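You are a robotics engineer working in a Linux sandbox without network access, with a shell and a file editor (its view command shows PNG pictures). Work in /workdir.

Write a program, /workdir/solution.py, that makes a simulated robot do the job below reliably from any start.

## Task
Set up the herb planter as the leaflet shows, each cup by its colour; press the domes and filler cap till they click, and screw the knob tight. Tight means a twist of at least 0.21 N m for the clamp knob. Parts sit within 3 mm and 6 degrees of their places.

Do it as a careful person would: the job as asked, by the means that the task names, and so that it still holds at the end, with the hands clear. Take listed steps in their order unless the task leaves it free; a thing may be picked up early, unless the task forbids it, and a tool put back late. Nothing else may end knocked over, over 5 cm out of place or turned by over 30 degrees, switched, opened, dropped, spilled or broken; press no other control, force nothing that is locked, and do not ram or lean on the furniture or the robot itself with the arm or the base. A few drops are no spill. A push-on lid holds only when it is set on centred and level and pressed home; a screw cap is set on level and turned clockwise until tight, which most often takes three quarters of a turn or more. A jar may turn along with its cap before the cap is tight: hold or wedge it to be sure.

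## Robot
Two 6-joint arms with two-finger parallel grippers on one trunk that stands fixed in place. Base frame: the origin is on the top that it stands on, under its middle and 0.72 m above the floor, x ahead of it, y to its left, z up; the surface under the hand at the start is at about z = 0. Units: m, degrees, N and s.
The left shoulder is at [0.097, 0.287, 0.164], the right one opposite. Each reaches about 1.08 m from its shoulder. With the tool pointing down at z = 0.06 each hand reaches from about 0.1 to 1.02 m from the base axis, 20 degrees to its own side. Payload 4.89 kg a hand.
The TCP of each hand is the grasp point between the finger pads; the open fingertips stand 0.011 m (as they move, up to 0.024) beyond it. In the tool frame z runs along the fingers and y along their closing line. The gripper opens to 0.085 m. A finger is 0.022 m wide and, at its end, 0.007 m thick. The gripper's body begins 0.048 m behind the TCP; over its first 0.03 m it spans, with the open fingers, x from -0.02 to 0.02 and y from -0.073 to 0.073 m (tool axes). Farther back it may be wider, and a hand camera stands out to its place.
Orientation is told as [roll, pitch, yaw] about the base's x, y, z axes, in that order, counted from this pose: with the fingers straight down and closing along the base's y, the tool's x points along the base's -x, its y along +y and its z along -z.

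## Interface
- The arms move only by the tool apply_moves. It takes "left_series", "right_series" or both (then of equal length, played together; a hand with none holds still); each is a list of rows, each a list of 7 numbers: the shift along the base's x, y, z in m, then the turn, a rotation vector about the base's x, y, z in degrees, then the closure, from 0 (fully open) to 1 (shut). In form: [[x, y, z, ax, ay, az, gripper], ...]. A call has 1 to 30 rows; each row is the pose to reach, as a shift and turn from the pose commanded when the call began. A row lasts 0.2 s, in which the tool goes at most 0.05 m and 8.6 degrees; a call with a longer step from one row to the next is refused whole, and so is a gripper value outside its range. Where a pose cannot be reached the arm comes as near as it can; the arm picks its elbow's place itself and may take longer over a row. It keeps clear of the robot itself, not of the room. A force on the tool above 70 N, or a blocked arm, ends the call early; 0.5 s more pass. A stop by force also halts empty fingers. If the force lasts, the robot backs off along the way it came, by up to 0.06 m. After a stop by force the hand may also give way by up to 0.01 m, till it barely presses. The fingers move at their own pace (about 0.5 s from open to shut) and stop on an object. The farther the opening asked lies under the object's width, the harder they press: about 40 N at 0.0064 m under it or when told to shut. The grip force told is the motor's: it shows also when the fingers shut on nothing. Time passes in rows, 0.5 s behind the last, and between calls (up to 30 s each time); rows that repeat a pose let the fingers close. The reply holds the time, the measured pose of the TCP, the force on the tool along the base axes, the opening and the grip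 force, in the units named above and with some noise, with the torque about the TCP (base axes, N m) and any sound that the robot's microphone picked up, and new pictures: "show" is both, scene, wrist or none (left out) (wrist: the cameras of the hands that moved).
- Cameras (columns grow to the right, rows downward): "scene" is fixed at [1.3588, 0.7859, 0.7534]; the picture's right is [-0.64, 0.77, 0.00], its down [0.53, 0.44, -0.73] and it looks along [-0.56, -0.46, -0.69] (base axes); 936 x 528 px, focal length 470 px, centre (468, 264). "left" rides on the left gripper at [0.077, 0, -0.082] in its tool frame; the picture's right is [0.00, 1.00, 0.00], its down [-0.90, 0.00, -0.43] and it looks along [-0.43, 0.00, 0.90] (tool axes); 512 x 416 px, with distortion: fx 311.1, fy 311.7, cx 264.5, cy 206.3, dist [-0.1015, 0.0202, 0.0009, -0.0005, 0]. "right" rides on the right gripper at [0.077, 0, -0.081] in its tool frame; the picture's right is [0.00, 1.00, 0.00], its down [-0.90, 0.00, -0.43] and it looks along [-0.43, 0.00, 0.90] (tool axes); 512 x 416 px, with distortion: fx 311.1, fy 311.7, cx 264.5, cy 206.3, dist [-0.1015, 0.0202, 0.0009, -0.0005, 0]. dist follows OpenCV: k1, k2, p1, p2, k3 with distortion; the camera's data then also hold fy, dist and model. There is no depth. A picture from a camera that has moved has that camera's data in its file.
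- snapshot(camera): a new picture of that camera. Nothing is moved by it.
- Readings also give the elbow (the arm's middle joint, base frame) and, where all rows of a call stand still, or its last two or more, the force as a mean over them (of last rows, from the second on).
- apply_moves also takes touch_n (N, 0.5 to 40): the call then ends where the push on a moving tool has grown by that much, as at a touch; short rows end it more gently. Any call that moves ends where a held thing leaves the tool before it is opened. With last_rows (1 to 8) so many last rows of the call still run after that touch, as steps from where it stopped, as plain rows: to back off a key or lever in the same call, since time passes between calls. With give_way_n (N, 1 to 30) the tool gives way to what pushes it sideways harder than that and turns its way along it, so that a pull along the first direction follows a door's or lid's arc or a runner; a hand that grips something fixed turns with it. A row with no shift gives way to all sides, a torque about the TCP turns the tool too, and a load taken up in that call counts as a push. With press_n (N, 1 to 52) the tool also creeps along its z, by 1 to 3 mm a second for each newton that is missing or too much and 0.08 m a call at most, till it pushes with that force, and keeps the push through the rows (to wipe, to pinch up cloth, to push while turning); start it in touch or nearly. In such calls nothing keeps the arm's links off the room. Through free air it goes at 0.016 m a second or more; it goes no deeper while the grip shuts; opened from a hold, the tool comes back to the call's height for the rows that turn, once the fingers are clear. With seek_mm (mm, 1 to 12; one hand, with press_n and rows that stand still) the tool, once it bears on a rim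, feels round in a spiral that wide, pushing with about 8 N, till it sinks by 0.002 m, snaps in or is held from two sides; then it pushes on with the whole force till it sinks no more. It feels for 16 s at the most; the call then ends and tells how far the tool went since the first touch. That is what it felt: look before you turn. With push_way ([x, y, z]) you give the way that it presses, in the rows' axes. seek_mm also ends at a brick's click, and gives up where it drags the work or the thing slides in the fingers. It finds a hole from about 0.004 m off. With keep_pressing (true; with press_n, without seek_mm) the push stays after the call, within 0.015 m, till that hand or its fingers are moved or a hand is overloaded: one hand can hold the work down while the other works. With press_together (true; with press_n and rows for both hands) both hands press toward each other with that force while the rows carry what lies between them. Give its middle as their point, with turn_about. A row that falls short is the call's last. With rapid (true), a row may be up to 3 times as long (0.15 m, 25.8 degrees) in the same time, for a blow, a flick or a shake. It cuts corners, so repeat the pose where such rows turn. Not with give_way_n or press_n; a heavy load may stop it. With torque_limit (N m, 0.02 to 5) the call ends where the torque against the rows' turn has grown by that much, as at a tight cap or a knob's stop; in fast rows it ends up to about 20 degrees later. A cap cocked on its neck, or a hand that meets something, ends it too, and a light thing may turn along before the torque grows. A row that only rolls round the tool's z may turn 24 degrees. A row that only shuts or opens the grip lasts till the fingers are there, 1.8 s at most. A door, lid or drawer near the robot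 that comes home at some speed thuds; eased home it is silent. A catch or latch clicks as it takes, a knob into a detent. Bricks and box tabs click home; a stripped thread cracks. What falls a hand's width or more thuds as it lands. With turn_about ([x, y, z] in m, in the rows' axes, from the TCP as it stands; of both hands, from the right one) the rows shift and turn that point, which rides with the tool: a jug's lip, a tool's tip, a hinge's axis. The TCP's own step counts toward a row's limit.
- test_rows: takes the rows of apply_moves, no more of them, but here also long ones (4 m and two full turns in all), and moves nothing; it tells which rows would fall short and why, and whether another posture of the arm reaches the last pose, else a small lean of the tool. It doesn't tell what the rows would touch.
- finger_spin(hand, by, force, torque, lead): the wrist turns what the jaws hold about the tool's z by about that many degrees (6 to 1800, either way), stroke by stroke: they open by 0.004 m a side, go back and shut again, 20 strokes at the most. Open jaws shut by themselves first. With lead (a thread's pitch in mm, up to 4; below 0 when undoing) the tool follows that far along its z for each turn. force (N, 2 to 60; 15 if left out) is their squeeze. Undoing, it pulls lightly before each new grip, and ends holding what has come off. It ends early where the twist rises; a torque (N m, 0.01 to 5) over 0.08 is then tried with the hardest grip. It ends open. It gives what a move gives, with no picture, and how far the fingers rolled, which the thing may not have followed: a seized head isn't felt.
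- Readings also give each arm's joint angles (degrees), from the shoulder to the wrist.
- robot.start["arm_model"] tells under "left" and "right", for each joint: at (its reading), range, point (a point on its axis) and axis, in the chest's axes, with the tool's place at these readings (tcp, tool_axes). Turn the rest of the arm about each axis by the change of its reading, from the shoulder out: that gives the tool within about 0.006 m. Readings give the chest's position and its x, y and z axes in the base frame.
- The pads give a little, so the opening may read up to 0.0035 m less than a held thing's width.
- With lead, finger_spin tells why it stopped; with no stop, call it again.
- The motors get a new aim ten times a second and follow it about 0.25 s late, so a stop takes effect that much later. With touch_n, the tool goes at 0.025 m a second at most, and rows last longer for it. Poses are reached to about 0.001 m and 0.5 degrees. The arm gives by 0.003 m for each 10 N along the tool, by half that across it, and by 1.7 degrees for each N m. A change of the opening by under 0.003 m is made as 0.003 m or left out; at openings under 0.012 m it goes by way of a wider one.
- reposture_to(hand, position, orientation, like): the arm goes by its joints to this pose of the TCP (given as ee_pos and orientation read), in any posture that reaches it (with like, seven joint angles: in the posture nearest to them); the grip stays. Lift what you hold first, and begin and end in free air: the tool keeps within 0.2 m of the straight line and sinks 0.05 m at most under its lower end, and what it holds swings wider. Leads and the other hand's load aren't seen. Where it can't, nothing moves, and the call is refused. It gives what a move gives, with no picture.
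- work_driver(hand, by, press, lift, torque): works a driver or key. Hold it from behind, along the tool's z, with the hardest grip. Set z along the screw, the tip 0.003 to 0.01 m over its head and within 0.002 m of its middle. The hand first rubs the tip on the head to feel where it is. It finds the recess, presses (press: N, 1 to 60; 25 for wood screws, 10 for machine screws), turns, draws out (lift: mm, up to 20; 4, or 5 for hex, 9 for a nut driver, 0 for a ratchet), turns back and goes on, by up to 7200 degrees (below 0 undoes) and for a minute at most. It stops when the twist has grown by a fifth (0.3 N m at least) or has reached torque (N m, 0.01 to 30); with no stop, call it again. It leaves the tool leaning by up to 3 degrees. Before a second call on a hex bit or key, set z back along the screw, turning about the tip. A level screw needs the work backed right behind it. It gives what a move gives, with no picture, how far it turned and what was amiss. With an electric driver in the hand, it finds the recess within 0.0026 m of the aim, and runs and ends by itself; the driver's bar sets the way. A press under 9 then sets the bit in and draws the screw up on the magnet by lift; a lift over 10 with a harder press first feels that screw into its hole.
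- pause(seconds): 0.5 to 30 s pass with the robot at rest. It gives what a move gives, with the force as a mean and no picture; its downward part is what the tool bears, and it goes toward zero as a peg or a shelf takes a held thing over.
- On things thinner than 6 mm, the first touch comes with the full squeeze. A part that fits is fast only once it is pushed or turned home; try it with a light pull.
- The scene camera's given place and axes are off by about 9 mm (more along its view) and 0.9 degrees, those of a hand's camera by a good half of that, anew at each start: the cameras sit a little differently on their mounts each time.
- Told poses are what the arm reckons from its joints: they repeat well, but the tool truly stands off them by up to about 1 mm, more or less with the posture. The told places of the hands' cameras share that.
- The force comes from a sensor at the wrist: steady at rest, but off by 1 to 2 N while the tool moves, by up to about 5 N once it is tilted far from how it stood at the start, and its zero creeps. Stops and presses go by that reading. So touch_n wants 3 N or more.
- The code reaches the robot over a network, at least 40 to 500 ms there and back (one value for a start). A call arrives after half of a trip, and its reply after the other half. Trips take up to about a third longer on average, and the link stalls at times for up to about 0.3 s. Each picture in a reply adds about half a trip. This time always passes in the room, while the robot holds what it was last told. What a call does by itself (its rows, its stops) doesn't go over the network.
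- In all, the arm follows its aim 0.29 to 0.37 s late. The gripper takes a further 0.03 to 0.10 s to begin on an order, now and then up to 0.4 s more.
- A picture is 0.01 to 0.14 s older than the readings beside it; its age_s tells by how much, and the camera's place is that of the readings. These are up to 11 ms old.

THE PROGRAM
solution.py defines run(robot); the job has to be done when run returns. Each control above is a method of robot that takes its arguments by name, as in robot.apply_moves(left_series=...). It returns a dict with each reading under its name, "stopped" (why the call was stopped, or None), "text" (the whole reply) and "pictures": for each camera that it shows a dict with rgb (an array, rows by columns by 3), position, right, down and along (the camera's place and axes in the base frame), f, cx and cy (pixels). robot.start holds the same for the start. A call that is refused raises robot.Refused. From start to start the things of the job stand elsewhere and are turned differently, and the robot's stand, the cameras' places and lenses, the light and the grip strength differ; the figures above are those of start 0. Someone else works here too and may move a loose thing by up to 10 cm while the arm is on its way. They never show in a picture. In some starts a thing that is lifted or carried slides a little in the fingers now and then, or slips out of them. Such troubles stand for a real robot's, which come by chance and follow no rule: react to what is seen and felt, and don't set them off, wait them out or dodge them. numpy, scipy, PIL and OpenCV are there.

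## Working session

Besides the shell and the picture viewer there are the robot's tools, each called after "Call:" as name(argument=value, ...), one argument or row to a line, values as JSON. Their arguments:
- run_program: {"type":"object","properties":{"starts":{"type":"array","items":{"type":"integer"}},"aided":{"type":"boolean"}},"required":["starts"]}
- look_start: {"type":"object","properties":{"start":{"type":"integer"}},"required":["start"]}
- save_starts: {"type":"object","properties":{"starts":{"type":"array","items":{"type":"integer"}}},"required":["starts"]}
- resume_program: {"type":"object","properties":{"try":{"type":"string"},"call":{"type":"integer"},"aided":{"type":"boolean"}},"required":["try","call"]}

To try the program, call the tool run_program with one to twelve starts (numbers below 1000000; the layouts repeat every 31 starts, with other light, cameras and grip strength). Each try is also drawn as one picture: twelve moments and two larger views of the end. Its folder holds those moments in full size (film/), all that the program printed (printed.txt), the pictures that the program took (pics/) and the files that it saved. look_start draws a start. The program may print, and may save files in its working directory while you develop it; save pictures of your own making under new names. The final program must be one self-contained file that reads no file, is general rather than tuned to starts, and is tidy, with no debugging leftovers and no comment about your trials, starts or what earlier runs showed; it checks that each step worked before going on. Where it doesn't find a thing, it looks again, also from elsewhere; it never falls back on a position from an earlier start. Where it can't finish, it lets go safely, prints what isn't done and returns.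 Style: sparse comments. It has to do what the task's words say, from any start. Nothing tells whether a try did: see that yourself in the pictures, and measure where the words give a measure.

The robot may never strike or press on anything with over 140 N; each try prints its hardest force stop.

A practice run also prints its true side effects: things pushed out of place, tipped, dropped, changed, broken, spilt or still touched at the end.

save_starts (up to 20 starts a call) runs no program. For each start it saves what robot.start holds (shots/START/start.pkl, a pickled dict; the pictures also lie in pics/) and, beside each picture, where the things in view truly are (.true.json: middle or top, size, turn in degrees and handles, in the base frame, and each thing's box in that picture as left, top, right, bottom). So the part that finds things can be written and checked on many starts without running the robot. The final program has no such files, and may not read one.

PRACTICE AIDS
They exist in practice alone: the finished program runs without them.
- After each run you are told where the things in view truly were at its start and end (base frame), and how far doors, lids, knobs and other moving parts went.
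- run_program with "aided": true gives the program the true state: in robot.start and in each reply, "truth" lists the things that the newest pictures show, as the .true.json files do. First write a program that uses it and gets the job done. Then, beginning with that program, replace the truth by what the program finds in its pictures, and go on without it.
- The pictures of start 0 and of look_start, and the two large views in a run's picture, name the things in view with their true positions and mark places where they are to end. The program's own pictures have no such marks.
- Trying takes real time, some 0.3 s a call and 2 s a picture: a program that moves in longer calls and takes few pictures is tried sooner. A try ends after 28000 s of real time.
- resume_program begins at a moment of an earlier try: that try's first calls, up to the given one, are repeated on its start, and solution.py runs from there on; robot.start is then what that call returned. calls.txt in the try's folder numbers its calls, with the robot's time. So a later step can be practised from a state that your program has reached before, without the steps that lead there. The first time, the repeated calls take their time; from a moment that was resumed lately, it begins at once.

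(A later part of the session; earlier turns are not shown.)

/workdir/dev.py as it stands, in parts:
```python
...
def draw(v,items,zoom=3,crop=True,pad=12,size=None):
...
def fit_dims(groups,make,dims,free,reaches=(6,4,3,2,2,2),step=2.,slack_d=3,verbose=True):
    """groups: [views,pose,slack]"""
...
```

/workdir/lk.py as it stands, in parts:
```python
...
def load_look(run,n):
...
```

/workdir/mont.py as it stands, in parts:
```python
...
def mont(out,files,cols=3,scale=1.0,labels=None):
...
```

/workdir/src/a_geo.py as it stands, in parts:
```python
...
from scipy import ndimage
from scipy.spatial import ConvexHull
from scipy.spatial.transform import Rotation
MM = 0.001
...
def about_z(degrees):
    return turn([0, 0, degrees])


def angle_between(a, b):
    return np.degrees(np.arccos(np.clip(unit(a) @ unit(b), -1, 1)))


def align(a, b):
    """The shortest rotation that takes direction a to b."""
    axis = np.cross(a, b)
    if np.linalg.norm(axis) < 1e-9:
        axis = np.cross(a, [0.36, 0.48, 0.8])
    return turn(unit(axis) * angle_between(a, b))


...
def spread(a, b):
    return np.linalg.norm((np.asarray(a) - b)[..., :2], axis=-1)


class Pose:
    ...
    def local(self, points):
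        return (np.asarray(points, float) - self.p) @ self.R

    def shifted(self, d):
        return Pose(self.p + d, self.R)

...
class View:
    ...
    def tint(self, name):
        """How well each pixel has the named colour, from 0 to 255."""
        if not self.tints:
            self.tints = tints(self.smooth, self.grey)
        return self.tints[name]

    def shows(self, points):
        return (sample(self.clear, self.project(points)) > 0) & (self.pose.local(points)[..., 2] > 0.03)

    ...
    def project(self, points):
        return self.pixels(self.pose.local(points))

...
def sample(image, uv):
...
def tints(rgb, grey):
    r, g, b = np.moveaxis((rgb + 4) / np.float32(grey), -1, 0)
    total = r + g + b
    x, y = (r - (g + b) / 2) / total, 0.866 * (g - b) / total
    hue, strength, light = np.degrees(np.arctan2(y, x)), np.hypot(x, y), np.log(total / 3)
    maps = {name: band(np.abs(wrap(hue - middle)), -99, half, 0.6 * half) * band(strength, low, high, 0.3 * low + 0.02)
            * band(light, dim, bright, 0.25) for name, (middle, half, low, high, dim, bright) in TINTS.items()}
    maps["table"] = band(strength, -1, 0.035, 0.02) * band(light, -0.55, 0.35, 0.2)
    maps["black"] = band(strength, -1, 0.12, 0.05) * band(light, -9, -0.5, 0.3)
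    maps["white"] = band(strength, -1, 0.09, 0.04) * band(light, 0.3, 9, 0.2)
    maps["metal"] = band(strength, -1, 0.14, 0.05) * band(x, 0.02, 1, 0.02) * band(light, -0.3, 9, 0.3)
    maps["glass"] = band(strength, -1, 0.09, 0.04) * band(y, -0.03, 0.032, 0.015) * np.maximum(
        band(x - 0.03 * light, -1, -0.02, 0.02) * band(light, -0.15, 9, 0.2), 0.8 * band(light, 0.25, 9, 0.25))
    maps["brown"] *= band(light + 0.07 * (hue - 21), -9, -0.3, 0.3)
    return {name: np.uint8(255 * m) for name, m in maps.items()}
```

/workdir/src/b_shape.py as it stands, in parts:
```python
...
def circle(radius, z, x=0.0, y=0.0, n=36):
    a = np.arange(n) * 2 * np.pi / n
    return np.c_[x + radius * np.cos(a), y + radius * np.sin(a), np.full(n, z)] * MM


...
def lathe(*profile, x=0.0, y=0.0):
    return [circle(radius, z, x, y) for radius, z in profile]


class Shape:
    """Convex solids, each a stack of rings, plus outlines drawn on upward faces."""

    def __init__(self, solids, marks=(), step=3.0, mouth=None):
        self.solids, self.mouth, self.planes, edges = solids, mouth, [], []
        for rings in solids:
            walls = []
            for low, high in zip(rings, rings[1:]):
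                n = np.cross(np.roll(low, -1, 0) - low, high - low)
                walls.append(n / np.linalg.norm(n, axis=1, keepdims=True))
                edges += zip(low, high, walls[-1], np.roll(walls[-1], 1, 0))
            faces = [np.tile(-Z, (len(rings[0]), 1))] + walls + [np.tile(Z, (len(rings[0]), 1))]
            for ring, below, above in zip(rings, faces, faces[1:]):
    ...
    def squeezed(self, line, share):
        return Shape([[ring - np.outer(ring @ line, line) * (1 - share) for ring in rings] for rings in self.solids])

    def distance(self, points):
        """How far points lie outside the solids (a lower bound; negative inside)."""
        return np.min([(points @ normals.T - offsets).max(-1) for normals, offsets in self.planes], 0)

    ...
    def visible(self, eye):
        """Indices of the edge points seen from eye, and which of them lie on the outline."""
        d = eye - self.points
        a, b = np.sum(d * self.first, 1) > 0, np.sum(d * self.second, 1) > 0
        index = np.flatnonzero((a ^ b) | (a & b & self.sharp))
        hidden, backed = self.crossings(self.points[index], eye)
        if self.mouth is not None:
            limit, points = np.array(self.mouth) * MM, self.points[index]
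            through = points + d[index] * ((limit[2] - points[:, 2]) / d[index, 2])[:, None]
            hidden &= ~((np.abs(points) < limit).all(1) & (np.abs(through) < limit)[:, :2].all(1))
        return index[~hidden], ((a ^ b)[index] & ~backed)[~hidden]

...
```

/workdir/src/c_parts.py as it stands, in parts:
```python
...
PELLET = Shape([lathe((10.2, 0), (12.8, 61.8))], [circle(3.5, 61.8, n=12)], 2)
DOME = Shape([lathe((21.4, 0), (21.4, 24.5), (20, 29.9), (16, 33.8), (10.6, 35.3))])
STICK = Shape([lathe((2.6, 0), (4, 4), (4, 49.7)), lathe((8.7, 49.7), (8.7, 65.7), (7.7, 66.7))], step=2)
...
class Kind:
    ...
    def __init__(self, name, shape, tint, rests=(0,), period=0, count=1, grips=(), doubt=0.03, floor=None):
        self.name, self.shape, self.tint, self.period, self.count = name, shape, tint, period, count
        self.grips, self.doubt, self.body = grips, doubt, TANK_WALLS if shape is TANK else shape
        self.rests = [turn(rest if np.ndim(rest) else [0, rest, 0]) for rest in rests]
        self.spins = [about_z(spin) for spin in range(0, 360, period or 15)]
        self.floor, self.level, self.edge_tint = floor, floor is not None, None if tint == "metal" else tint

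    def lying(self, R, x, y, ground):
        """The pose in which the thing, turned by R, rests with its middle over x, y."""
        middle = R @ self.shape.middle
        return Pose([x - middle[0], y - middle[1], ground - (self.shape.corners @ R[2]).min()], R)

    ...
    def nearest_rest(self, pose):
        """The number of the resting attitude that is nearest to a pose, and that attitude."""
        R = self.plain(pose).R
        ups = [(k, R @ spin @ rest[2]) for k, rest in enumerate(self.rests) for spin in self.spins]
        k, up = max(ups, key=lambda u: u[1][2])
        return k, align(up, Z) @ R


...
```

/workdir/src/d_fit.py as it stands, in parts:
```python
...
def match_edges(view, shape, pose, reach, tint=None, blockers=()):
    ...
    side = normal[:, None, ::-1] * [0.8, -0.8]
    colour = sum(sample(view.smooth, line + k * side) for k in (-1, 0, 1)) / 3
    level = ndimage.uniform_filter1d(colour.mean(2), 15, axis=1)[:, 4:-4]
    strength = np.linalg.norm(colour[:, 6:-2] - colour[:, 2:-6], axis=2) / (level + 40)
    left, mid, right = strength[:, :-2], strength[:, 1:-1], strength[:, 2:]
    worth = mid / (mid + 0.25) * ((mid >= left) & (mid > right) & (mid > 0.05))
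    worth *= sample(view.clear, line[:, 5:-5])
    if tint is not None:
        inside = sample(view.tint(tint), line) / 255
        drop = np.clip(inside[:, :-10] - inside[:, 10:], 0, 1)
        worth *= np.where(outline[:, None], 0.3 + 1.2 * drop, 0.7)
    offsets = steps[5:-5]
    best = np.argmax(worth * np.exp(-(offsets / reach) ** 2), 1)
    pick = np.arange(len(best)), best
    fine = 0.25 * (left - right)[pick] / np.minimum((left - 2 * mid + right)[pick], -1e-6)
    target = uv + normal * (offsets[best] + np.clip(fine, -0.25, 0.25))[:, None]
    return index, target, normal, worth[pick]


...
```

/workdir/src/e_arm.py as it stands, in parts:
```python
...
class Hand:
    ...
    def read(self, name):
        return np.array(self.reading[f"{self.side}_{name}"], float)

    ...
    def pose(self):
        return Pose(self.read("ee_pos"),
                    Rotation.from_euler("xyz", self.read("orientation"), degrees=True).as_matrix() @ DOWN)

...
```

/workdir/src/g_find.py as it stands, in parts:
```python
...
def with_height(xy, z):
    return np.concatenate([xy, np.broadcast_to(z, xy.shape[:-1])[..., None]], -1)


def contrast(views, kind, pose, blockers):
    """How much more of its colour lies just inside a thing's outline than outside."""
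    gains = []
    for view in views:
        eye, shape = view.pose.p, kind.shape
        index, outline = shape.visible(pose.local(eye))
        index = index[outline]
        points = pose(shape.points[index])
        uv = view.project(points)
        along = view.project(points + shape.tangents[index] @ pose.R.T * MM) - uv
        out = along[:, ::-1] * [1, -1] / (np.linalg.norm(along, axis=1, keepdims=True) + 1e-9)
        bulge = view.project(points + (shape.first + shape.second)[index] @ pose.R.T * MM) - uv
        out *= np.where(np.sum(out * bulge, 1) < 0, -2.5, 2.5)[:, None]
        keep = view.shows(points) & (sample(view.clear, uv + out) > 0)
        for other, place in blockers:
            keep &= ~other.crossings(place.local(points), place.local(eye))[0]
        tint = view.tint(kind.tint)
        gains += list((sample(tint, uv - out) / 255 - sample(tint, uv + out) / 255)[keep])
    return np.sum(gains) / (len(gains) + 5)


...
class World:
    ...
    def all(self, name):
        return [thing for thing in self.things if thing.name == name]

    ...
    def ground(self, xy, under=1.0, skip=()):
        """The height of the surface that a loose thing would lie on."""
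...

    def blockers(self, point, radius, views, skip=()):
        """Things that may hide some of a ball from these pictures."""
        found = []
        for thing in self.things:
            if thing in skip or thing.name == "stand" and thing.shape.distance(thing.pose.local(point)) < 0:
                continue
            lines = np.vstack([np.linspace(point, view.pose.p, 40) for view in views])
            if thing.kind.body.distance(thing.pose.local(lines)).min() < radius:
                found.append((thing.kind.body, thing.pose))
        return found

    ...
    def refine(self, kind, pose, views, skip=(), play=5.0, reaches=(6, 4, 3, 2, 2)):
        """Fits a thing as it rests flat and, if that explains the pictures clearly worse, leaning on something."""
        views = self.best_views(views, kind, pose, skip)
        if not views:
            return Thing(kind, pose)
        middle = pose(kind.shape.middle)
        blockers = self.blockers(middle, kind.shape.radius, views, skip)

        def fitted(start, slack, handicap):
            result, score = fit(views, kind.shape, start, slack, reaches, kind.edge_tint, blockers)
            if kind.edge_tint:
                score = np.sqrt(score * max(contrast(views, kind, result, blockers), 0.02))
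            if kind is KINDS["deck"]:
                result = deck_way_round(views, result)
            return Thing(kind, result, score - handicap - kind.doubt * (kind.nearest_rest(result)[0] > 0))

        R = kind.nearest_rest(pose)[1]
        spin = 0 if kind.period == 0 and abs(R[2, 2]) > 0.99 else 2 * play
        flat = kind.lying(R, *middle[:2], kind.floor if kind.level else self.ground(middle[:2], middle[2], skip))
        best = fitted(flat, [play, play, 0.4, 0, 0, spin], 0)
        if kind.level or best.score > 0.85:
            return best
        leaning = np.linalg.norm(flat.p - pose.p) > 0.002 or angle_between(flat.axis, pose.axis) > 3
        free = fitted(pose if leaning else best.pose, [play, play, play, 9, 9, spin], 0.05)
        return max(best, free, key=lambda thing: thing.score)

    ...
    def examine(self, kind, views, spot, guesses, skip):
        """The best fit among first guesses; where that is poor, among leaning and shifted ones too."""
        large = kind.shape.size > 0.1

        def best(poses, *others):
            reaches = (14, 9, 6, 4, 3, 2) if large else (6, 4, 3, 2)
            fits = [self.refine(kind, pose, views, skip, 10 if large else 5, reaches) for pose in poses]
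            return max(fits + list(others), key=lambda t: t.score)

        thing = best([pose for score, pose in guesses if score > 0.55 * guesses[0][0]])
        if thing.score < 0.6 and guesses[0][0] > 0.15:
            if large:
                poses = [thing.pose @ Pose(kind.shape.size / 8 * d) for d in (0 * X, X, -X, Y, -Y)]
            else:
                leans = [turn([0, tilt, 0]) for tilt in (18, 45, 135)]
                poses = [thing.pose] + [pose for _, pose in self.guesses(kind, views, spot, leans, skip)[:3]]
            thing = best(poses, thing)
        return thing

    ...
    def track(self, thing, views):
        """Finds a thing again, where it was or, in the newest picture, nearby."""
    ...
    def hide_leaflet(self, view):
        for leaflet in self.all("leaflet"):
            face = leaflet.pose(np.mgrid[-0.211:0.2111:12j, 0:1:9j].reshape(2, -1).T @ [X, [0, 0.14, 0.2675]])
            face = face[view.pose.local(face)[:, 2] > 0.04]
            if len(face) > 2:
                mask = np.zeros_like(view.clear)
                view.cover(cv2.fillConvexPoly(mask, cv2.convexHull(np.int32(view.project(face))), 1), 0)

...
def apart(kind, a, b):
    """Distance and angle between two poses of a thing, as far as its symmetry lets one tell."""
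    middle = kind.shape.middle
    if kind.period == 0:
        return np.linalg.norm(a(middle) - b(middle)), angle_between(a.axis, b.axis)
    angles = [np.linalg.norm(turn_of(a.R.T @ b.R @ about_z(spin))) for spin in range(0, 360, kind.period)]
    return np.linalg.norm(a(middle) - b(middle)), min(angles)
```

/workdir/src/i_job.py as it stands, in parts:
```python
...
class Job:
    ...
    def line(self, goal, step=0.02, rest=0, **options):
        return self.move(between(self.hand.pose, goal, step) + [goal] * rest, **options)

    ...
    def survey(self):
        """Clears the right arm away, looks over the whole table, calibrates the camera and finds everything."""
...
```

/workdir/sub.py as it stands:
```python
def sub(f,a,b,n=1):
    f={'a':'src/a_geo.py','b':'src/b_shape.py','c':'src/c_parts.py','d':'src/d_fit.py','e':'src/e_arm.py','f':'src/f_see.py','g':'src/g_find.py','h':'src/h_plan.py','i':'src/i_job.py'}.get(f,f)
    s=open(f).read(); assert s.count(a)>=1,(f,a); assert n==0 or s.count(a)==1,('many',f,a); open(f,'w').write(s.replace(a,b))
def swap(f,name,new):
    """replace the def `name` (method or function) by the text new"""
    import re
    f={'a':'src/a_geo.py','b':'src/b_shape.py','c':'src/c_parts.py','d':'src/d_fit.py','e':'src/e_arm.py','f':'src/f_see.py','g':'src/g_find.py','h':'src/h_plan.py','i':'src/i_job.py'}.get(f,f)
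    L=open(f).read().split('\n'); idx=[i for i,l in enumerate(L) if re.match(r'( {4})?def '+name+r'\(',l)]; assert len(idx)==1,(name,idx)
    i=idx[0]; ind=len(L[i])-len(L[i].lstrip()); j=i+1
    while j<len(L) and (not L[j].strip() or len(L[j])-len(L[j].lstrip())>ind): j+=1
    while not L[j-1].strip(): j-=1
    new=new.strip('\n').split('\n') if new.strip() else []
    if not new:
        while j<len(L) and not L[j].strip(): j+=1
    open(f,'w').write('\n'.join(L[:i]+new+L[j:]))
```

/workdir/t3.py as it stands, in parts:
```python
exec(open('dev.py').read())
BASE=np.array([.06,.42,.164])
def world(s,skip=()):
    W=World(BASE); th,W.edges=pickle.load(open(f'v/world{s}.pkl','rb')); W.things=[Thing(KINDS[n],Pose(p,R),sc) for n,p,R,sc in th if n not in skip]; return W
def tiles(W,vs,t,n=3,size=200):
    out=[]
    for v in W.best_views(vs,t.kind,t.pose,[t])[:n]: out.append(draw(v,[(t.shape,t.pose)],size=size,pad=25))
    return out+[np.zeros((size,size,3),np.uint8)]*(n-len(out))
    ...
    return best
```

View /workdir/v/m.png

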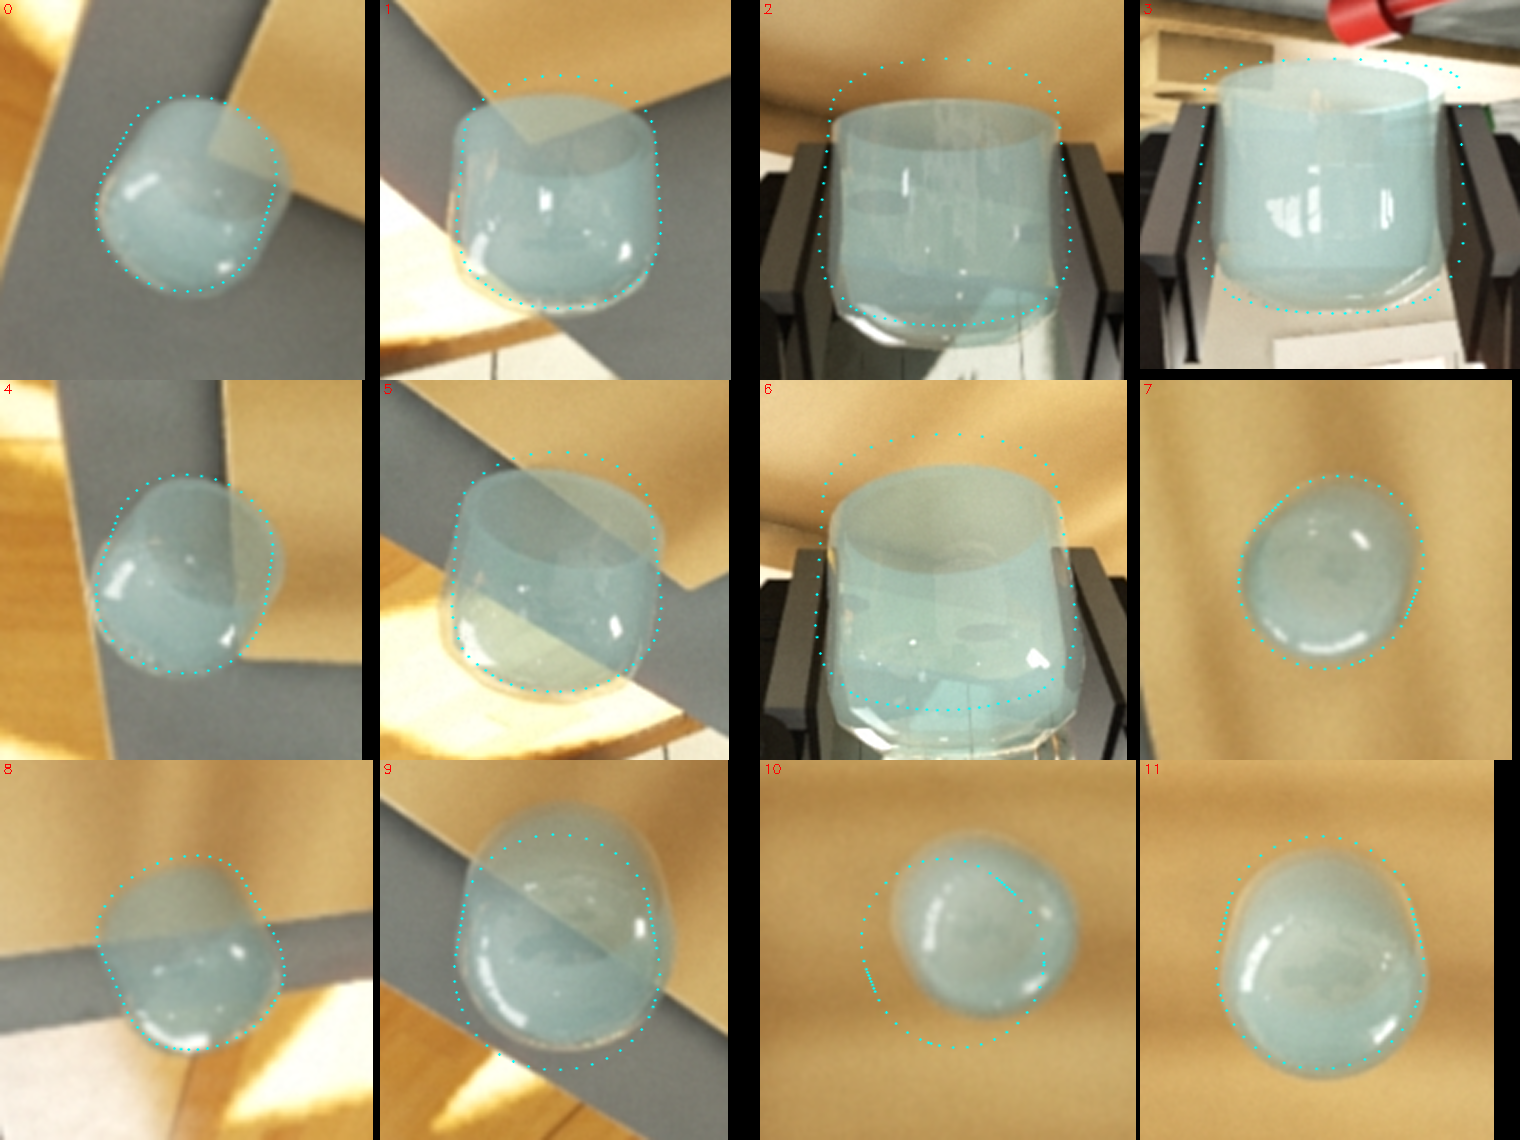

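```bash
cd /workdir && cat tfind.py; sed -n 70,100p dev.py; python - <<'E'
from sub import *
sub('a','''    maps["brown"] *=''','''    maps["cool"] = np.clip((0.24 - x) / 0.4, 0, 1)
    maps["brown"] *=''')
sub('a','''    def shows(self, points):''','''    def excess(self, name, inside, outside):
        """How much more of a colour some pixels have than others, from -1 to 1."""
        more = sample(self.tint(name), inside) / 255 - sample(self.tint(name), outside) / 255
        return np.clip(more * (10 if name == "cool" else 1), -1, 1)

    def shows(self, points):''')
sub('d','''        inside = sample(view.tint(tint), line) / 255
        drop = np.clip(inside[:, :-10] - inside[:, 10:], 0, 1)
''','''        drop = np.maximum(view.excess(tint, line[:, :-10], line[:, 10:]), 0)
''')
sub('g','''        tint = view.tint(kind.tint)
        gains += list((sample(tint, uv - out) / 255 - sample(tint, uv + out) / 255)[keep])''','''        gains += list(view.excess(kind.edge_tint, uv - out, uv + out)[keep])''')
sub('c','''        self.floor, self.level, self.edge_tint = floor, floor is not None, None if tint == "metal" else tint''','''        self.floor, self.level = floor, floor is not None
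        self.edge_tint = {"metal": None, "glass": "cool"}.get(tint, tint)''')
sub('b','''    """Convex solids, each a stack of rings, plus outlines drawn on upward faces."""

    def __init__(self, solids, marks=(), step=3.0, mouth=None):
        self.solids, self.mouth, self.planes, edges = solids, mouth, [], []''','''    """Convex solids, each a stack of rings, plus marks: outlines on upward faces, or seen through a clear shape."""

    def __init__(self, solids, marks=(), step=3.0, mouth=None, clear=False):
        self.solids, self.marks, self.mouth, self.clear, self.planes, edges = solids, marks, mouth, clear, [], []''')
sub('b','''        return Shape([[ring - np.outer(ring @ line, line) * (1 - share) for ring in rings] for rings in self.solids])''','''        squeeze = np.eye(3) - (1 - share) * np.outer(line, line)
        return Shape([[ring @ squeeze for ring in rings] for rings in self.solids],
                     [ring @ squeeze for ring in self.marks], clear=self.clear)''')
sub('b','''        return index[~hidden], ((a ^ b)[index] & ~backed)[~hidden]''','''        index, outline = index[~hidden], ((a ^ b)[index] & ~backed)[~hidden]
        if self.clear:
            behind = np.arange(len(self.outward), len(self.points))
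            behind = behind[np.sum(d[behind] * np.cross(self.tangents[behind], Z), 1) * d[behind, 2] < 0]
            return np.r_[index, behind], np.r_[outline, behind < 0]
        return index, outline''')
sub('c','(16, 33.8), (10.6, 35.3))])','(16, 33.8), (10.6, 35.3))], [circle(20.5, 0)],\n             clear=True)')
sub('g','''    def blockers(self''','''    def resting(self, kind, pose, skip):
        """The poses that a thing may settle in about a given one, also across the edge of a board."""
        middle = pose(kind.shape.middle)
        R = kind.nearest_rest(pose)[1]
        if kind.level:
            return [kind.lying(R, *middle[:2], kind.floor)]
        flat = kind.lying(R, *middle[:2], 0)
        points, middle, under = flat(kind.shape.points), flat(kind.shape.middle), middle[2]
        points = points[points[:, 2] < 0.012]
        rises = self.ground(points[:, :2], under, skip) - points[:, 2]
        if np.ptp(rises + points[:, 2]) < MM:
            return [flat.shifted(rises.max() * Z)]
        poses = []
        for offset in (0 * X, X, Y, -X, -Y):
            plane = linprog([*0.004 * offset[:2], 1], -with_height(points[:, :2] - middle[:2], 1), -rises,
                            bounds=[(-0.45, 0.45)] * 2 + [(-1, 1)]).x
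            leaning = Pose(middle, align(Z, [-plane[0], -plane[1], 1])) @ Pose(-middle) @ flat
            corners = leaning(kind.shape.points)
            if all(apart(kind, leaning, other)[1] > 3 for other in poses):
                poses.append(leaning.shifted((self.ground(corners[:, :2], under, skip) - corners[:, 2]).max() * Z))
        return poses

    def unsupported(self, kind, pose, skip):
        """How far a thing floats over, or is sunk into, what would bear it."""
        points = pose(kind.shape.points[::3])
        gap = (points[:, 2] - self.ground(points[:, :2], pose(kind.shape.middle)[2], skip))
        others = [t.kind.body.distance(t.pose.local(points)).min() for t in self.things
                  if t not in skip and spread(t.middle, pose.p) < t.shape.radius + kind.shape.size]
        return min([gap.min()] + [max(other, 0) for other in others]) if gap.min() > 0 else -np.percentile(gap, 3)

    def blockers(self''')
sub('a','from scipy.spatial import ConvexHull','from scipy.optimize import linprog\nfrom scipy.spatial import ConvexHull')
sub('g','''        R = kind.nearest_rest(pose)[1]
        spin = 0 if kind.period == 0 and abs(R[2, 2]) > 0.99 else 2 * play
        flat = kind.lying(R, *middle[:2], kind.floor if kind.level else self.ground(middle[:2], middle[2], skip))
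        best = fitted(flat, [play, play, 0.4, 0, 0, spin], 0)
        if kind.level or best.score > 0.85:
            return best
        leaning = np.linalg.norm(flat.p - pose.p) > 0.002 or angle_between(flat.axis, pose.axis) > 3
        free = fitted(pose if leaning else best.pose, [play, play, play, 9, 9, spin], 0.05)
        return max(best, free, key=lambda thing: thing.score)''','''        rests = self.resting(kind, pose, skip)
        spin = 0 if kind.period == 0 and abs(kind.nearest_rest(pose)[1][2, 2]) > 0.99 else 2 * play
        sway = [2 * (angle_between(rest.axis, kind.nearest_rest(rest)[1][:, 2]) > 1) for rest in rests]
        best = max((fitted(rest, [play, play, 0.4, s, s, spin], 0) for rest, s in zip(rests, sway)), key=lambda t: t.score)
        if kind.level:
            best.pose.p[2] = rests[0].p[2]
        if kind.level or best.score > 0.85:
            return best
        leaning = all(np.linalg.norm(r.p - pose.p) > 0.002 or angle_between(r.axis, pose.axis) > 3 for r in rests)
        free = fitted(pose if leaning else best.pose, [play, play, play, 9, 9, spin], 0.05)
        free.score -= 0.03 * np.clip(self.unsupported(kind, free.pose, skip) / MM - 1.5, 0, 8)
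        return max(best, free, key=lambda thing: thing.score)''')
E
```

```text
exec(open('dev.py').read())
import time
BASE=np.array([.06,.42,.164])
def detect(s):
    vs=survey(s); W=World(BASE); W.map_table(vs); t=time.time()
    W.complete(vs,['tank','tray']); dz=W.height_error(vs)
    for v in vs: v.pose=v.pose@Pose(dz*CAMERA.R[2])
    W.things=[W.refine(t.kind,t.pose,vs,[t]) for t in W.things]
    W.complete(vs,KINDS)
    return vs,W,dz,time.time()-t
if __name__=='__main__':
  for s in map(int,sys.argv[1:]):
    vs,W,dz,dt=detect(s); out=[f'{s} dz{dz*1e3:.1f} {dt:.0f}s']
    out+=[f'{n}:MISSING' for n,k in KINDS.items() if len(W.all(n))<k.count]
    out+=[f'{t.name}:{t.score:.2f}' for t in W.things if t.score<.45]+[f'post{t.score:.2f}' for t in W.all('post')]
    out+=[f'{t.name}:tilt{t.pose.tilt:.0f}' for t in W.things if t.name in('cap','knob','dome') and t.pose.tilt>25]
    for t in truth(s):
        n=NAMES[t['name']][0]; c=W.all(n)
        if not c: continue
        x=min(c,key=lambda x:np.linalg.norm(x.middle-t['centre'])); d=(x.middle-t['centre'])*1000
        dy=wrap(x.pose.yaw-t['yaw'],x.kind.period) if x.kind.period else 0
        if np.abs(d).max()>3.2 or abs(x.pose.tilt-t['tilt'])>6 or abs(dy)>3: out.append(f"[{n} {d.round().astype(int)} t{x.pose.tilt:.0f}/{t['tilt']} y{dy:.0f} {x.score:.2f}]")
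    print(*out,flush=True)
    pickle.dump(([(x.name,x.pose.p,x.pose.R,x.score) for x in W.things],W.edges),open(f'v/world{s}.pkl','wb'))
    return out
def old_mask(v):
    m=np.ones(v.clear.shape,np.uint8)
    cv2.fillPoly(m,[np.array([[0,416],[0,290],[50,290],[120,235],[165,235],[175,290],[135,385],[380,385],[350,290],[355,235],[400,235],[470,300],[512,300],[512,416]])],0)
    m[:2]=0;m[-2:]=0;m[:,:2]=0;m[:,-2:]=0
    v.clear=m; return v
def survey(s):
    d=raw(s); m=Pose(*pickle.load(open('/workdir/mounts.pkl','rb'))[s]); vs=[]
    for p in d['pics']:
        v=View(p,m); v.cover(fingers(p['w']).silhouette(v,Pose(p['ee'],p['R'])),4); vs.append(v)
    g=table_grey(vs)
    for v in vs: v.grey=g
    return vs
NAMES={'planter tank':('tank',TANK),'water pump':('pump',PUMP),'planter deck':('deck',DECK),'seed pellet':('pellet',PELLET),'level stick':('stick',STICK),'lamp post':('post',POST),'grow lamp':('lamp',LAMP),'clear dome':('dome',DOME),**{c+' pod cup':(c,CUP) for c in CUP_HOLES}}
def true_pose(t):
    if t['name'] not in NAMES or t['tilt']>2: return None
    R=about_z(t['yaw']); off={'planter tank':-17,'grow lamp':47}.get(t['name'],0)
    return Pose(np.array([*t['centre'][:2],t['foot_top_z'][0]])+R@[0,off*MM,0],R)
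```

```bash
cd /workdir && cat > v/t.py <<'E'
exec(open('/workdir/lk.py').read().split("if __name__")[0])
np.set_printoptions(precision=1)
ims=[]; groups=[]
for run in ('012_start22','012_start0','012_start26','012_start13'):
  L=[l.split() for l in open(f'runs/{run}/log.txt')]
  ns=[int(l[0]) for l in L if len(l)>3 and l[2]=='sight' and l[3]=='dome']
  for a,b in zip(ns,ns[1:]):
    if b-a!=2: continue
    v1,W,T,held=load_look(run,a); v2=load_look(run,b)[0]
    t=min([t for t in W.all('dome') if not t.home],key=lambda t:np.linalg.norm(v1.project(t.middle)-v1.centre))
    W.hide_leaflet(v1); W.hide_leaflet(v2); p0=t.middle; out=[]
    for vs in ([v1],[v1,v2]):
        ok=W.track(t,vs); out+=['|',ok,(t.middle-p0)/MM,f'z{t.pose.p[2]/MM:.1f} t{t.pose.tilt:.0f} {t.score:.2f}']
    print(run[-7:],a,*out)
    ims.append(draw(v2,[(t.shape,t.pose)],size=250,pad=15))
    if t.score>.6 and t.pose.tilt<1: groups.append([[v1,v2],t.pose,[2,2,.5,0,0,0]])
mont('v/m.png',ims[:24],6,1)
mk=lambda d:Shape([lathe((d['r0'],0),(d['r1'],d['z1']),(d['r2'],29.9),(d['r3'],33.8),(10.6,d['z4']))],[circle(d['rr'],0)],clear=True)
d=dict(r0=21.4,r1=21.4,z1=24.5,r2=20,r3=16,z4=35.3,rr=20.5)
print({k:round(float(v),2) for k,v in fit_dims(groups,mk,d,[k for k in d if k!='z1'],verbose=False).items()})
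E
python v/t.py | grep -v ^track
```

```text
start22 234 | True [ 0.  -0.8  0. ] z0.0 t0 0.57 | True [-0.5 -0.8  0.1] z0.0 t0 0.61
start22 253 | True [-0.9 -1.   1.4] z7.8 t0 0.64 | True [-0.9 -0.7  1.4] z7.8 t0 0.68
start22 267 | True [-11.   -1.8   7. ] z7.8 t0 0.73 | True [-11.   -1.5   7. ] z7.8 t0 0.78
start22 291 | True [ 0.2 -0.3  0. ] z0.0 t0 0.68 | True [-0.1 -0.3  0. ] z0.0 t0 0.69
start22 305 | True [-0.4 -0.7 -0.4] z7.8 t0 0.65 | True [-0.5 -0.3 -0.4] z7.8 t0 0.72
start22 327 | True [-2.8  0.   4.3] z4.7 t11 0.73 | True [-2.7  0.   4.5] z4.9 t12 0.63
start22 344 | True [0.8 3.2 1.4] z0.0 t0 0.65 | True [1.  3.8 1.4] z0.0 t0 0.68
_start0 294 | True [-0.8 -0.6  0. ] z-0.0 t0 0.64 | True [-0.8 -0.6  0. ] z0.0 t0 0.66
_start0 333 | True [-0.   0.3  0.1] z0.0 t0 0.66 | True [-0.1  0.1  0.1] z0.0 t0 0.63
_start0 353 | True [-1.5 -1.4  5. ] z5.5 t13 0.69 | True [-1.6 -1.7  5.3] z5.7 t13 0.52
start26 226 | True [0.3 0.2 0.1] z-0.0 t0 0.62 | True [0.1 0.4 0.1] z-0.0 t0 0.64
start26 244 | True [-0.2 -0.4  0. ] z-0.0 t0 0.50 | True [-0.7  0.1  0. ] z-0.0 t0 0.56
start26 264 | True [0.4 0.2 0. ] z-0.0 t0 0.63 | True [0.5 0.6 0. ] z-0.0 t0 0.65
start26 290 | True [ 4.9 -8.3 -9.7] z-0.0 t0 0.54 | True [ 5.  -8.5 -9.7] z-0.0 t0 0.64
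start26 307 | True [ 0.8 -0.5  0.6] z7.9 t0 0.58 | True [-0.8 -0.3 -0. ] z7.3 t0 0.59
start26 325 | True [-7.  -8.3 -5.6] z-0.0 t0 0.70 | True [-7.3 -8.2 -5.6] z-0.0 t0 0.66
start26 367 | True [-6.4  0.9  4.5] z13.0 t44 0.47 | True [-6.7  0.4  3.1] z11.8 t44 0.40
start13 249 | True [-0.1 -0.6  0. ] z-0.0 t0 0.60 | True [ 0.  -0.4  0. ] z-0.0 t0 0.59
start13 291 | True [ 1.5 -1.7  0.9] z7.7 t0 0.72 | True [ 1.6 -2.1  0.9] z7.7 t0 0.77
start13 311 | True [-7.  -2.9 -5.9] z7.7 t0 0.76 | True [-7.2 -3.2 -5.8] z7.8 t0 0.79
{'r0': 21.63, 'r1': 21.45, 'z1': 24.5, 'r2': 19.6, 'r3': 15.28, 'z4': 35.3, 'rr': 21.62}
```

View /workdir/v/m.png

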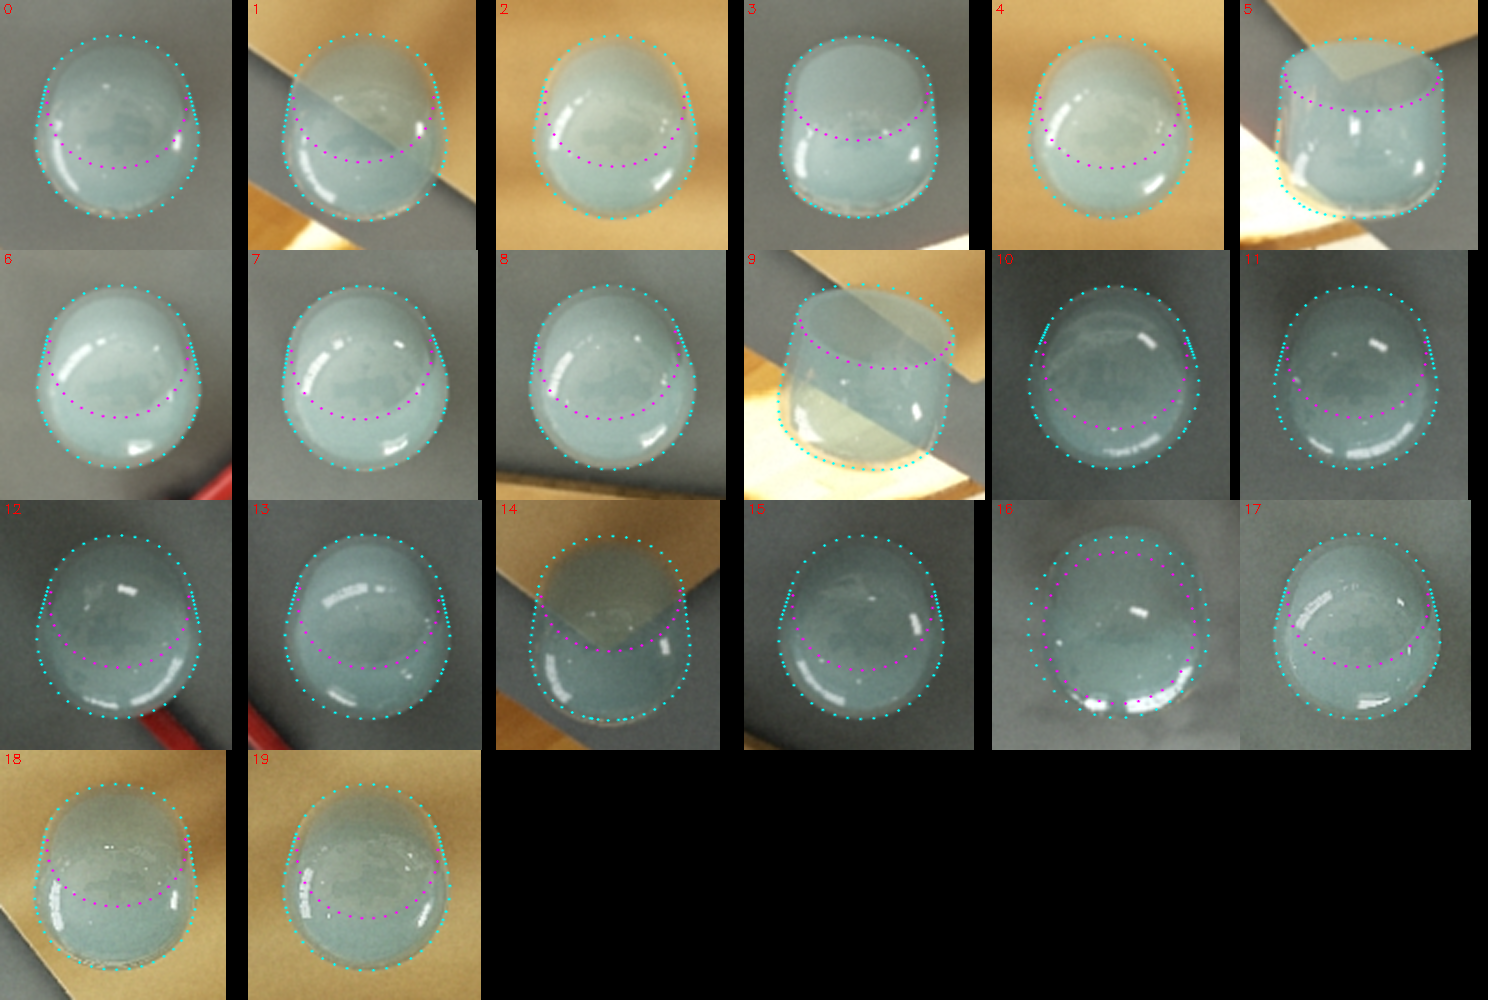

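```bash
cd /workdir && python - <<'E'
from sub import *
sub('c','''DOME = Shape([lathe((21.4, 0), (21.4, 24.5), (20, 29.9), (16, 33.8), (10.6, 35.3))], [circle(20.5, 0)],
             clear=True)''','''DOME = Shape([lathe((21.5, 0), (21.5, 24.5), (19.8, 29.9), (15.6, 33.8), (10.6, 35.3))], [circle(21.4, 0)], clear=True)''')
sub('g','''        out *= np.where(np.sum(out * bulge, 1) < 0, -2.5, 2.5)[:, None]
''','''        apart_px = max(2.5, 0.0024 * view.focal[0] / np.linalg.norm(eye - pose(shape.middle)))
        out *= np.where(np.sum(out * bulge, 1) < 0, -apart_px, apart_px)[:, None]
''')
sub('g','apart_px','width',0)
swap('g','unsupported','''
    def unlikeliness(self, kind, pose, skip):
        """A penalty for a pose that floats, is sunk into the ground or leans on nothing."""
        points = pose(kind.shape.points[::3])
        heights = points[:, 2] - self.ground(points[:, :2], pose(kind.shape.middle)[2], skip)
        gaps = np.min([t.kind.body.distance(t.pose.local(points)) for t in self.things if t not in skip]
                      + [points[:, 2] + 1], 0)
        loose = min(heights.min(), max(gaps.min(), 0)) if heights.min() > 0 else -np.percentile(heights, 3)
        leaning = all(angle_between(pose.axis, rest.axis) > 7 for rest in self.resting(kind, pose, skip))
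        return 0.03 * np.clip(loose / MM - 1.5, 0, 8) + 0.15 * (leaning and gaps[heights > 0.005].min(initial=1) > 0.003)
''')
sub('g','free.score -= 0.03 * np.clip(self.unsupported(kind, free.pose, skip) / MM - 1.5, 0, 8)','free.score -= self.unlikeliness(kind, free.pose, skip)')
E
python v/t.py | grep -v ^track | cut -c1-130 | sed -n '6p;10p;12p;15p;17p'; export OMP_NUM_THREADS=1 OPENBLAS_NUM_THREADS=1; (python tfind.py $(seq 2 17) > v/f1.txt 2>&1 &) ; python tfind.py $(seq 18 31) 34 42 > v/f2.txt 2>&1; sleep 15; cat v/f1.txt v/f2.txt | cut -c1-220
```

```text
start22 327 | True [-2.6  0.2  4.3] z4.7 t11 0.76 | True [-2.5  0.1  4.5] z4.9 t12 0.68
_start0 353 | True [-1.4 -1.2  5. ] z5.4 t13 0.71 | True [-1.4 -1.6  5.2] z5.7 t13 0.57
start26 244 | True [-0.1 -0.5  0. ] z-0.0 t0 0.51 | True [-0.6 -0.   0. ] z-0.0 t0 0.60
start26 307 | True [ 1.  -0.5  0.6] z7.9 t0 0.62 | True [ 0.8 -0.3  0.6] z7.9 t0 0.65
start26 367 | True [-3.8 -8.1 -3.7] z-0.0 t0 0.45 | True [-3.2 -7.4 -3.7] z-0.0 t0 0.49
2 dz3.1 18s post0.74
3 dz1.2 19s post0.75
4 dz0.6 19s post0.75
5 dz3.0 22s lamp:0.37 post0.82 cap:tilt90 [stick [ 0  1 -5] t84/74 y0 0.69] [lamp [ 50 -58  -9] t6/10 y-180 0.37]
6 dz-0.7 19s leaflet:0.28 post0.76 [pump [-152  349  -13] t90/0 y-60 0.54]
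7 dz-1.8 21s dome:0.37 dome:0.30 post0.79
8 dz-0.1 16s post0.77
9 dz0.3 16s post0.76
10 dz1.4 19s leaflet:0.44 post0.79
11 dz0.8 21s post0.77
12 dz0.5 18s post0.78 cap:tilt90
13 dz3.4 21s post0.82
14 dz1.3 16s post0.81
15 dz-0.5 22s dome:0.37 post0.76
16 dz2.6 20s post0.81
17 dz-0.6 19s post0.82
18 dz0.5 19s post0.75
19 dz-0.0 31s post0.71 [pump [ 1 -1 -1] t8/11 y-11 0.46]
20 dz-1.1 17s post0.81
21 dz-0.6 18s post0.78
22 dz0.7 19s post0.78
23 dz-1.4 21s post0.80
24 dz-0.8 17s post0.75
25 dz0.6 22s post0.84
26 dz0.8 17s post0.74
27 dz0.3 19s stand:0.32 post0.79 [dome [ 1 -1 -4] t0/12 y0 0.69]
28 dz2.5 21s dome:0.32 dome:0.31 post0.75 cap:tilt90
29 dz2.1 17s post0.78
30 dz1.5 19s dome:0.43 post0.73
31 dz-0.2 15s post0.74
34 dz-0.6 18s post0.77
42 dz-1.1 15s post0.74
```

```bash
cd /workdir && cat > v/t2.py <<'E'
exec(open('t3.py').read())
ims=[];lab=[]
for a in sys.argv[1:]:
    s,n,*thr=a.split(':'); s=int(s); W=world(s); vs=survey(s)
    for v in vs: W.hide_leaflet(v) if n!='leaflet' else None
    for t in W.all(n):
        if t.score<float(thr[0] if thr else 9): ims+=tiles(W,vs,t,3,190); lab+=[f'{s} {n} {t.score:.2f}',f't{t.pose.tilt:.0f} z{t.pose.p[2]*1e3:.0f}',f'{t.middle[0]:.2f},{t.middle[1]:.2f}']
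mont('v/m.png',ims,9,1,lab)
E
python v/t2.py 5:lamp 6:pump 6:leaflet 7:dome:.45 15:dome:.45 28:dome:.45 30:dome:.45 27:stand 27:dome 19:pump 5:stick
```

```text
(no output)
```

View /workdir/v/m.png

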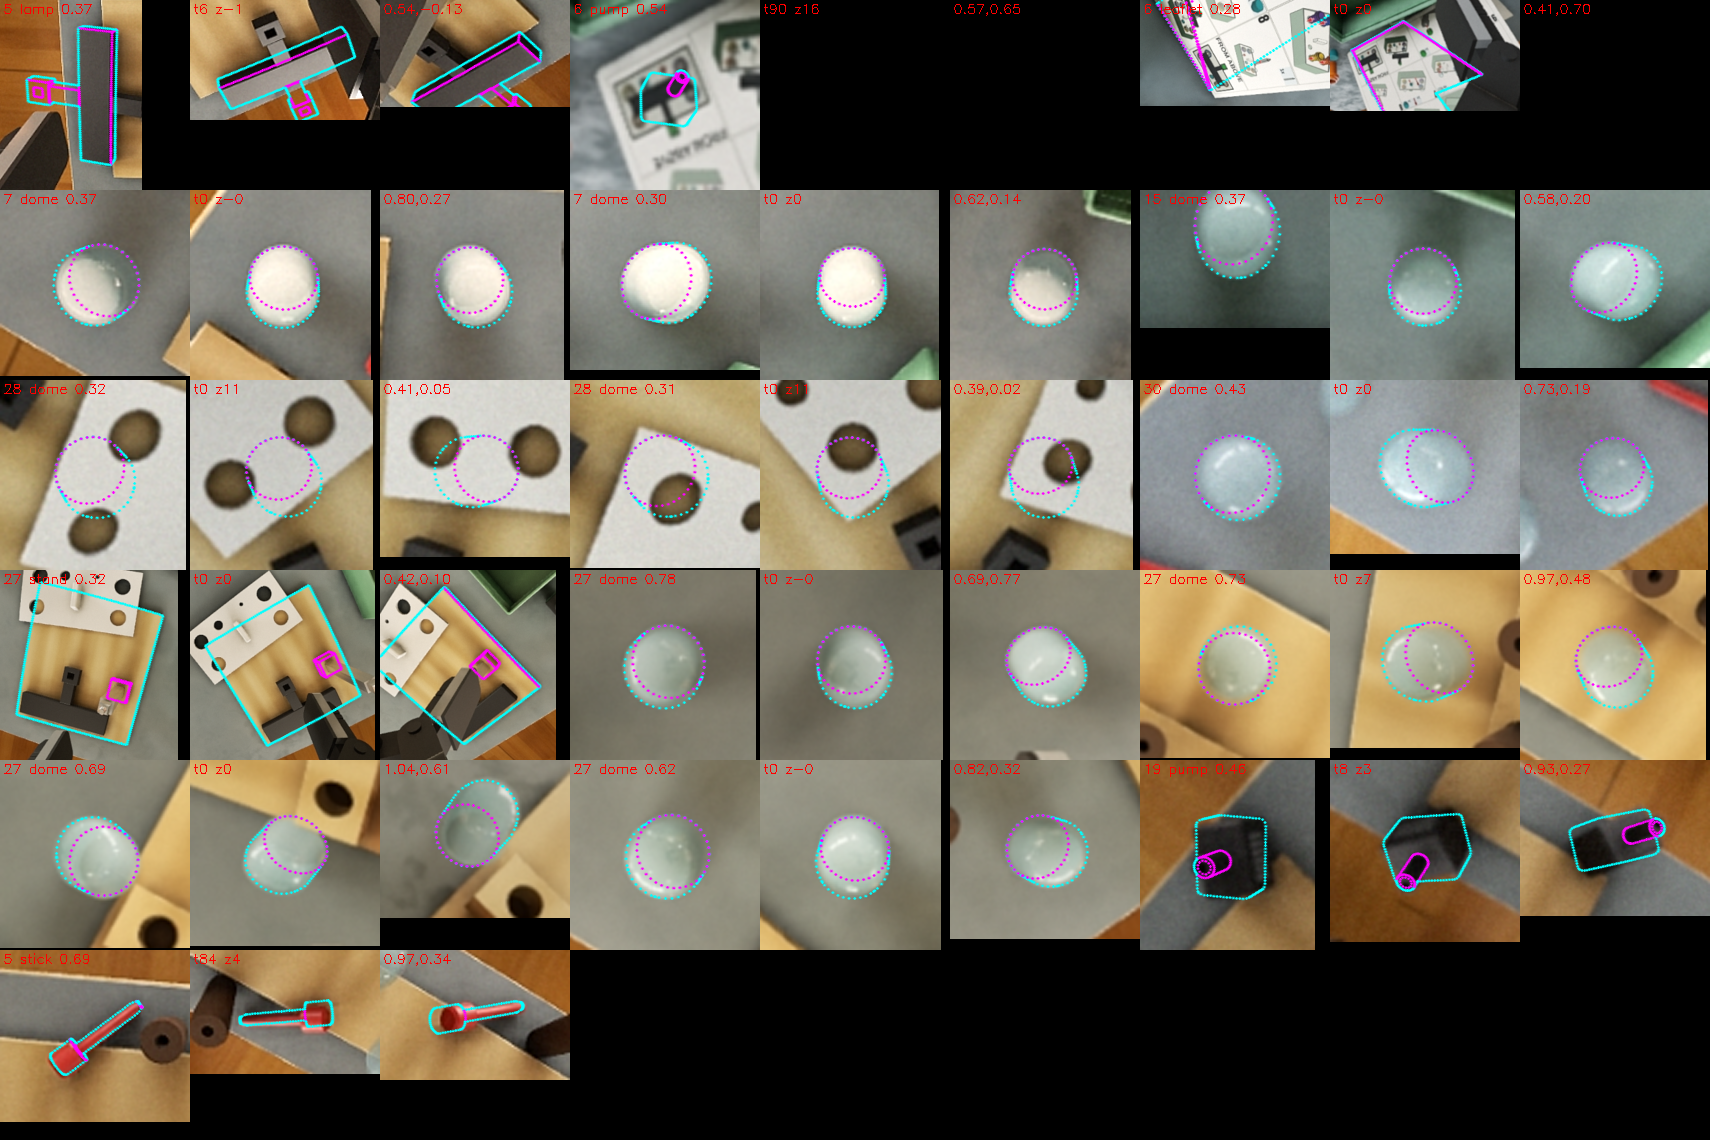

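```bash
cd /workdir && python - <<'E'
from sub import *
swap('a','excess','''
    def excess(self, name, inside, outside):
        """How much more of a colour some pixels have than others, from -1 to 1; glass is cooler or brighter."""
        def more(tint):
            return sample(self.tint(tint), inside) / 255 - sample(self.tint(tint), outside) / 255

        return np.clip(10 * np.maximum(more("cool"), more("light")), -1, 1) if name == "glass" else more(name)
''')
sub('a','''    maps["cool"] = np.clip((0.24 - x) / 0.4, 0, 1)''','''    maps["cool"], maps["light"] = np.clip((0.24 - x) / 0.4, 0, 1), np.clip(light / 4 + 0.6, 0, 1)''')
sub('c','''        self.floor, self.level = floor, floor is not None
        self.edge_tint = {"metal": None, "glass": "cool"}.get(tint, tint)''','''        self.floor, self.level, self.edge_tint = floor, floor is not None, None if tint == "metal" else tint''')
sub('g','flat(kind.shape.middle), middle[2]\n','flat(kind.shape.middle), middle[2] + 0.01\n')
sub('g','self.ground(points[:, :2], pose(kind.shape.middle)[2], skip)','self.ground(points[:, :2], pose(kind.shape.middle)[2] + 0.01, skip)')
sub('g','''                poses = [thing.pose @ Pose(kind.shape.size / 8 * d) for d in (0 * X, X, -X, Y, -Y)]
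''','''                poses = [thing.pose @ Pose(kind.shape.size / 8 * d) for d in (0 * X, X, -X, Y, -Y)]
                poses.append(thing.pose @ Pose(2 * kind.shape.solids[0][0].mean(0) * [1, 1, 0], about_z(180)))
''')
E
python v/t.py | grep -v ^track | cut -c1-130 | awk '{print $1,$2,$(NF-2),$(NF-1),$NF}' | tr '\n' ';'; echo; export OMP_NUM_THREADS=1 OPENBLAS_NUM_THREADS=1; (python tfind.py $(seq 2 17) > v/f1.txt 2>&1 &) ; python tfind.py $(seq 18 31) 34 42 > v/f2.txt 2>&1; sleep 15; cat v/f1.txt v/f2.txt | awk 'NF>4' | cut -c1-220
```

```text
start22 234 z0.0 t0 0.69;start22 253 z7.8 t0 0.73;start22 267 z7.8 t0 0.81;start22 291 z0.0 t0 0.80;start22 305 z7.8 t0 0.75;start22 327 z4.9 t12 0.73;start22 344 z0.0 t0 0.74;_start0 294 z0.0 t0 0.74;_start0 333 z0.0 t0 0.75;_start0 353 z5.7 t13 0.59;start26 226 z-0.0 t0 0.72;start26 244 z-0.0 t0 0.63;start26 264 z0.0 t0 0.70;start26 290 z0.0 t0 0.73;start26 307 z8.0 t0 0.70;start26 325 z0.0 t0 0.73;start26 367 z-0.0 t0 0.55;start13 249 z-0.0 t0 0.65;start13 291 z7.7 t0 0.80;start13 311 z7.8 t0 0.82;{'r0': 21.62, 35.3, 'rr': 21.62};
5 dz3.0 22s lamp:0.37 post0.82 cap:tilt90 [lamp [ 50 -58  -9] t6/10 y-180 0.37]
6 dz-0.7 16s leaflet:0.28 post0.76 [pump [-152  349  -13] t90/0 y-60 0.54]
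10 dz1.4 18s leaflet:0.44 post0.79
12 dz0.5 18s post0.78 cap:tilt90
19 dz-0.0 27s post0.71 [pump [ 1 -1 -1] t8/11 y-11 0.46]
27 dz0.3 20s stand:0.33 post0.79 [dome [ 1 -1 -4] t0/12 y0 0.73]
28 dz2.5 17s post0.75 cap:tilt90
```

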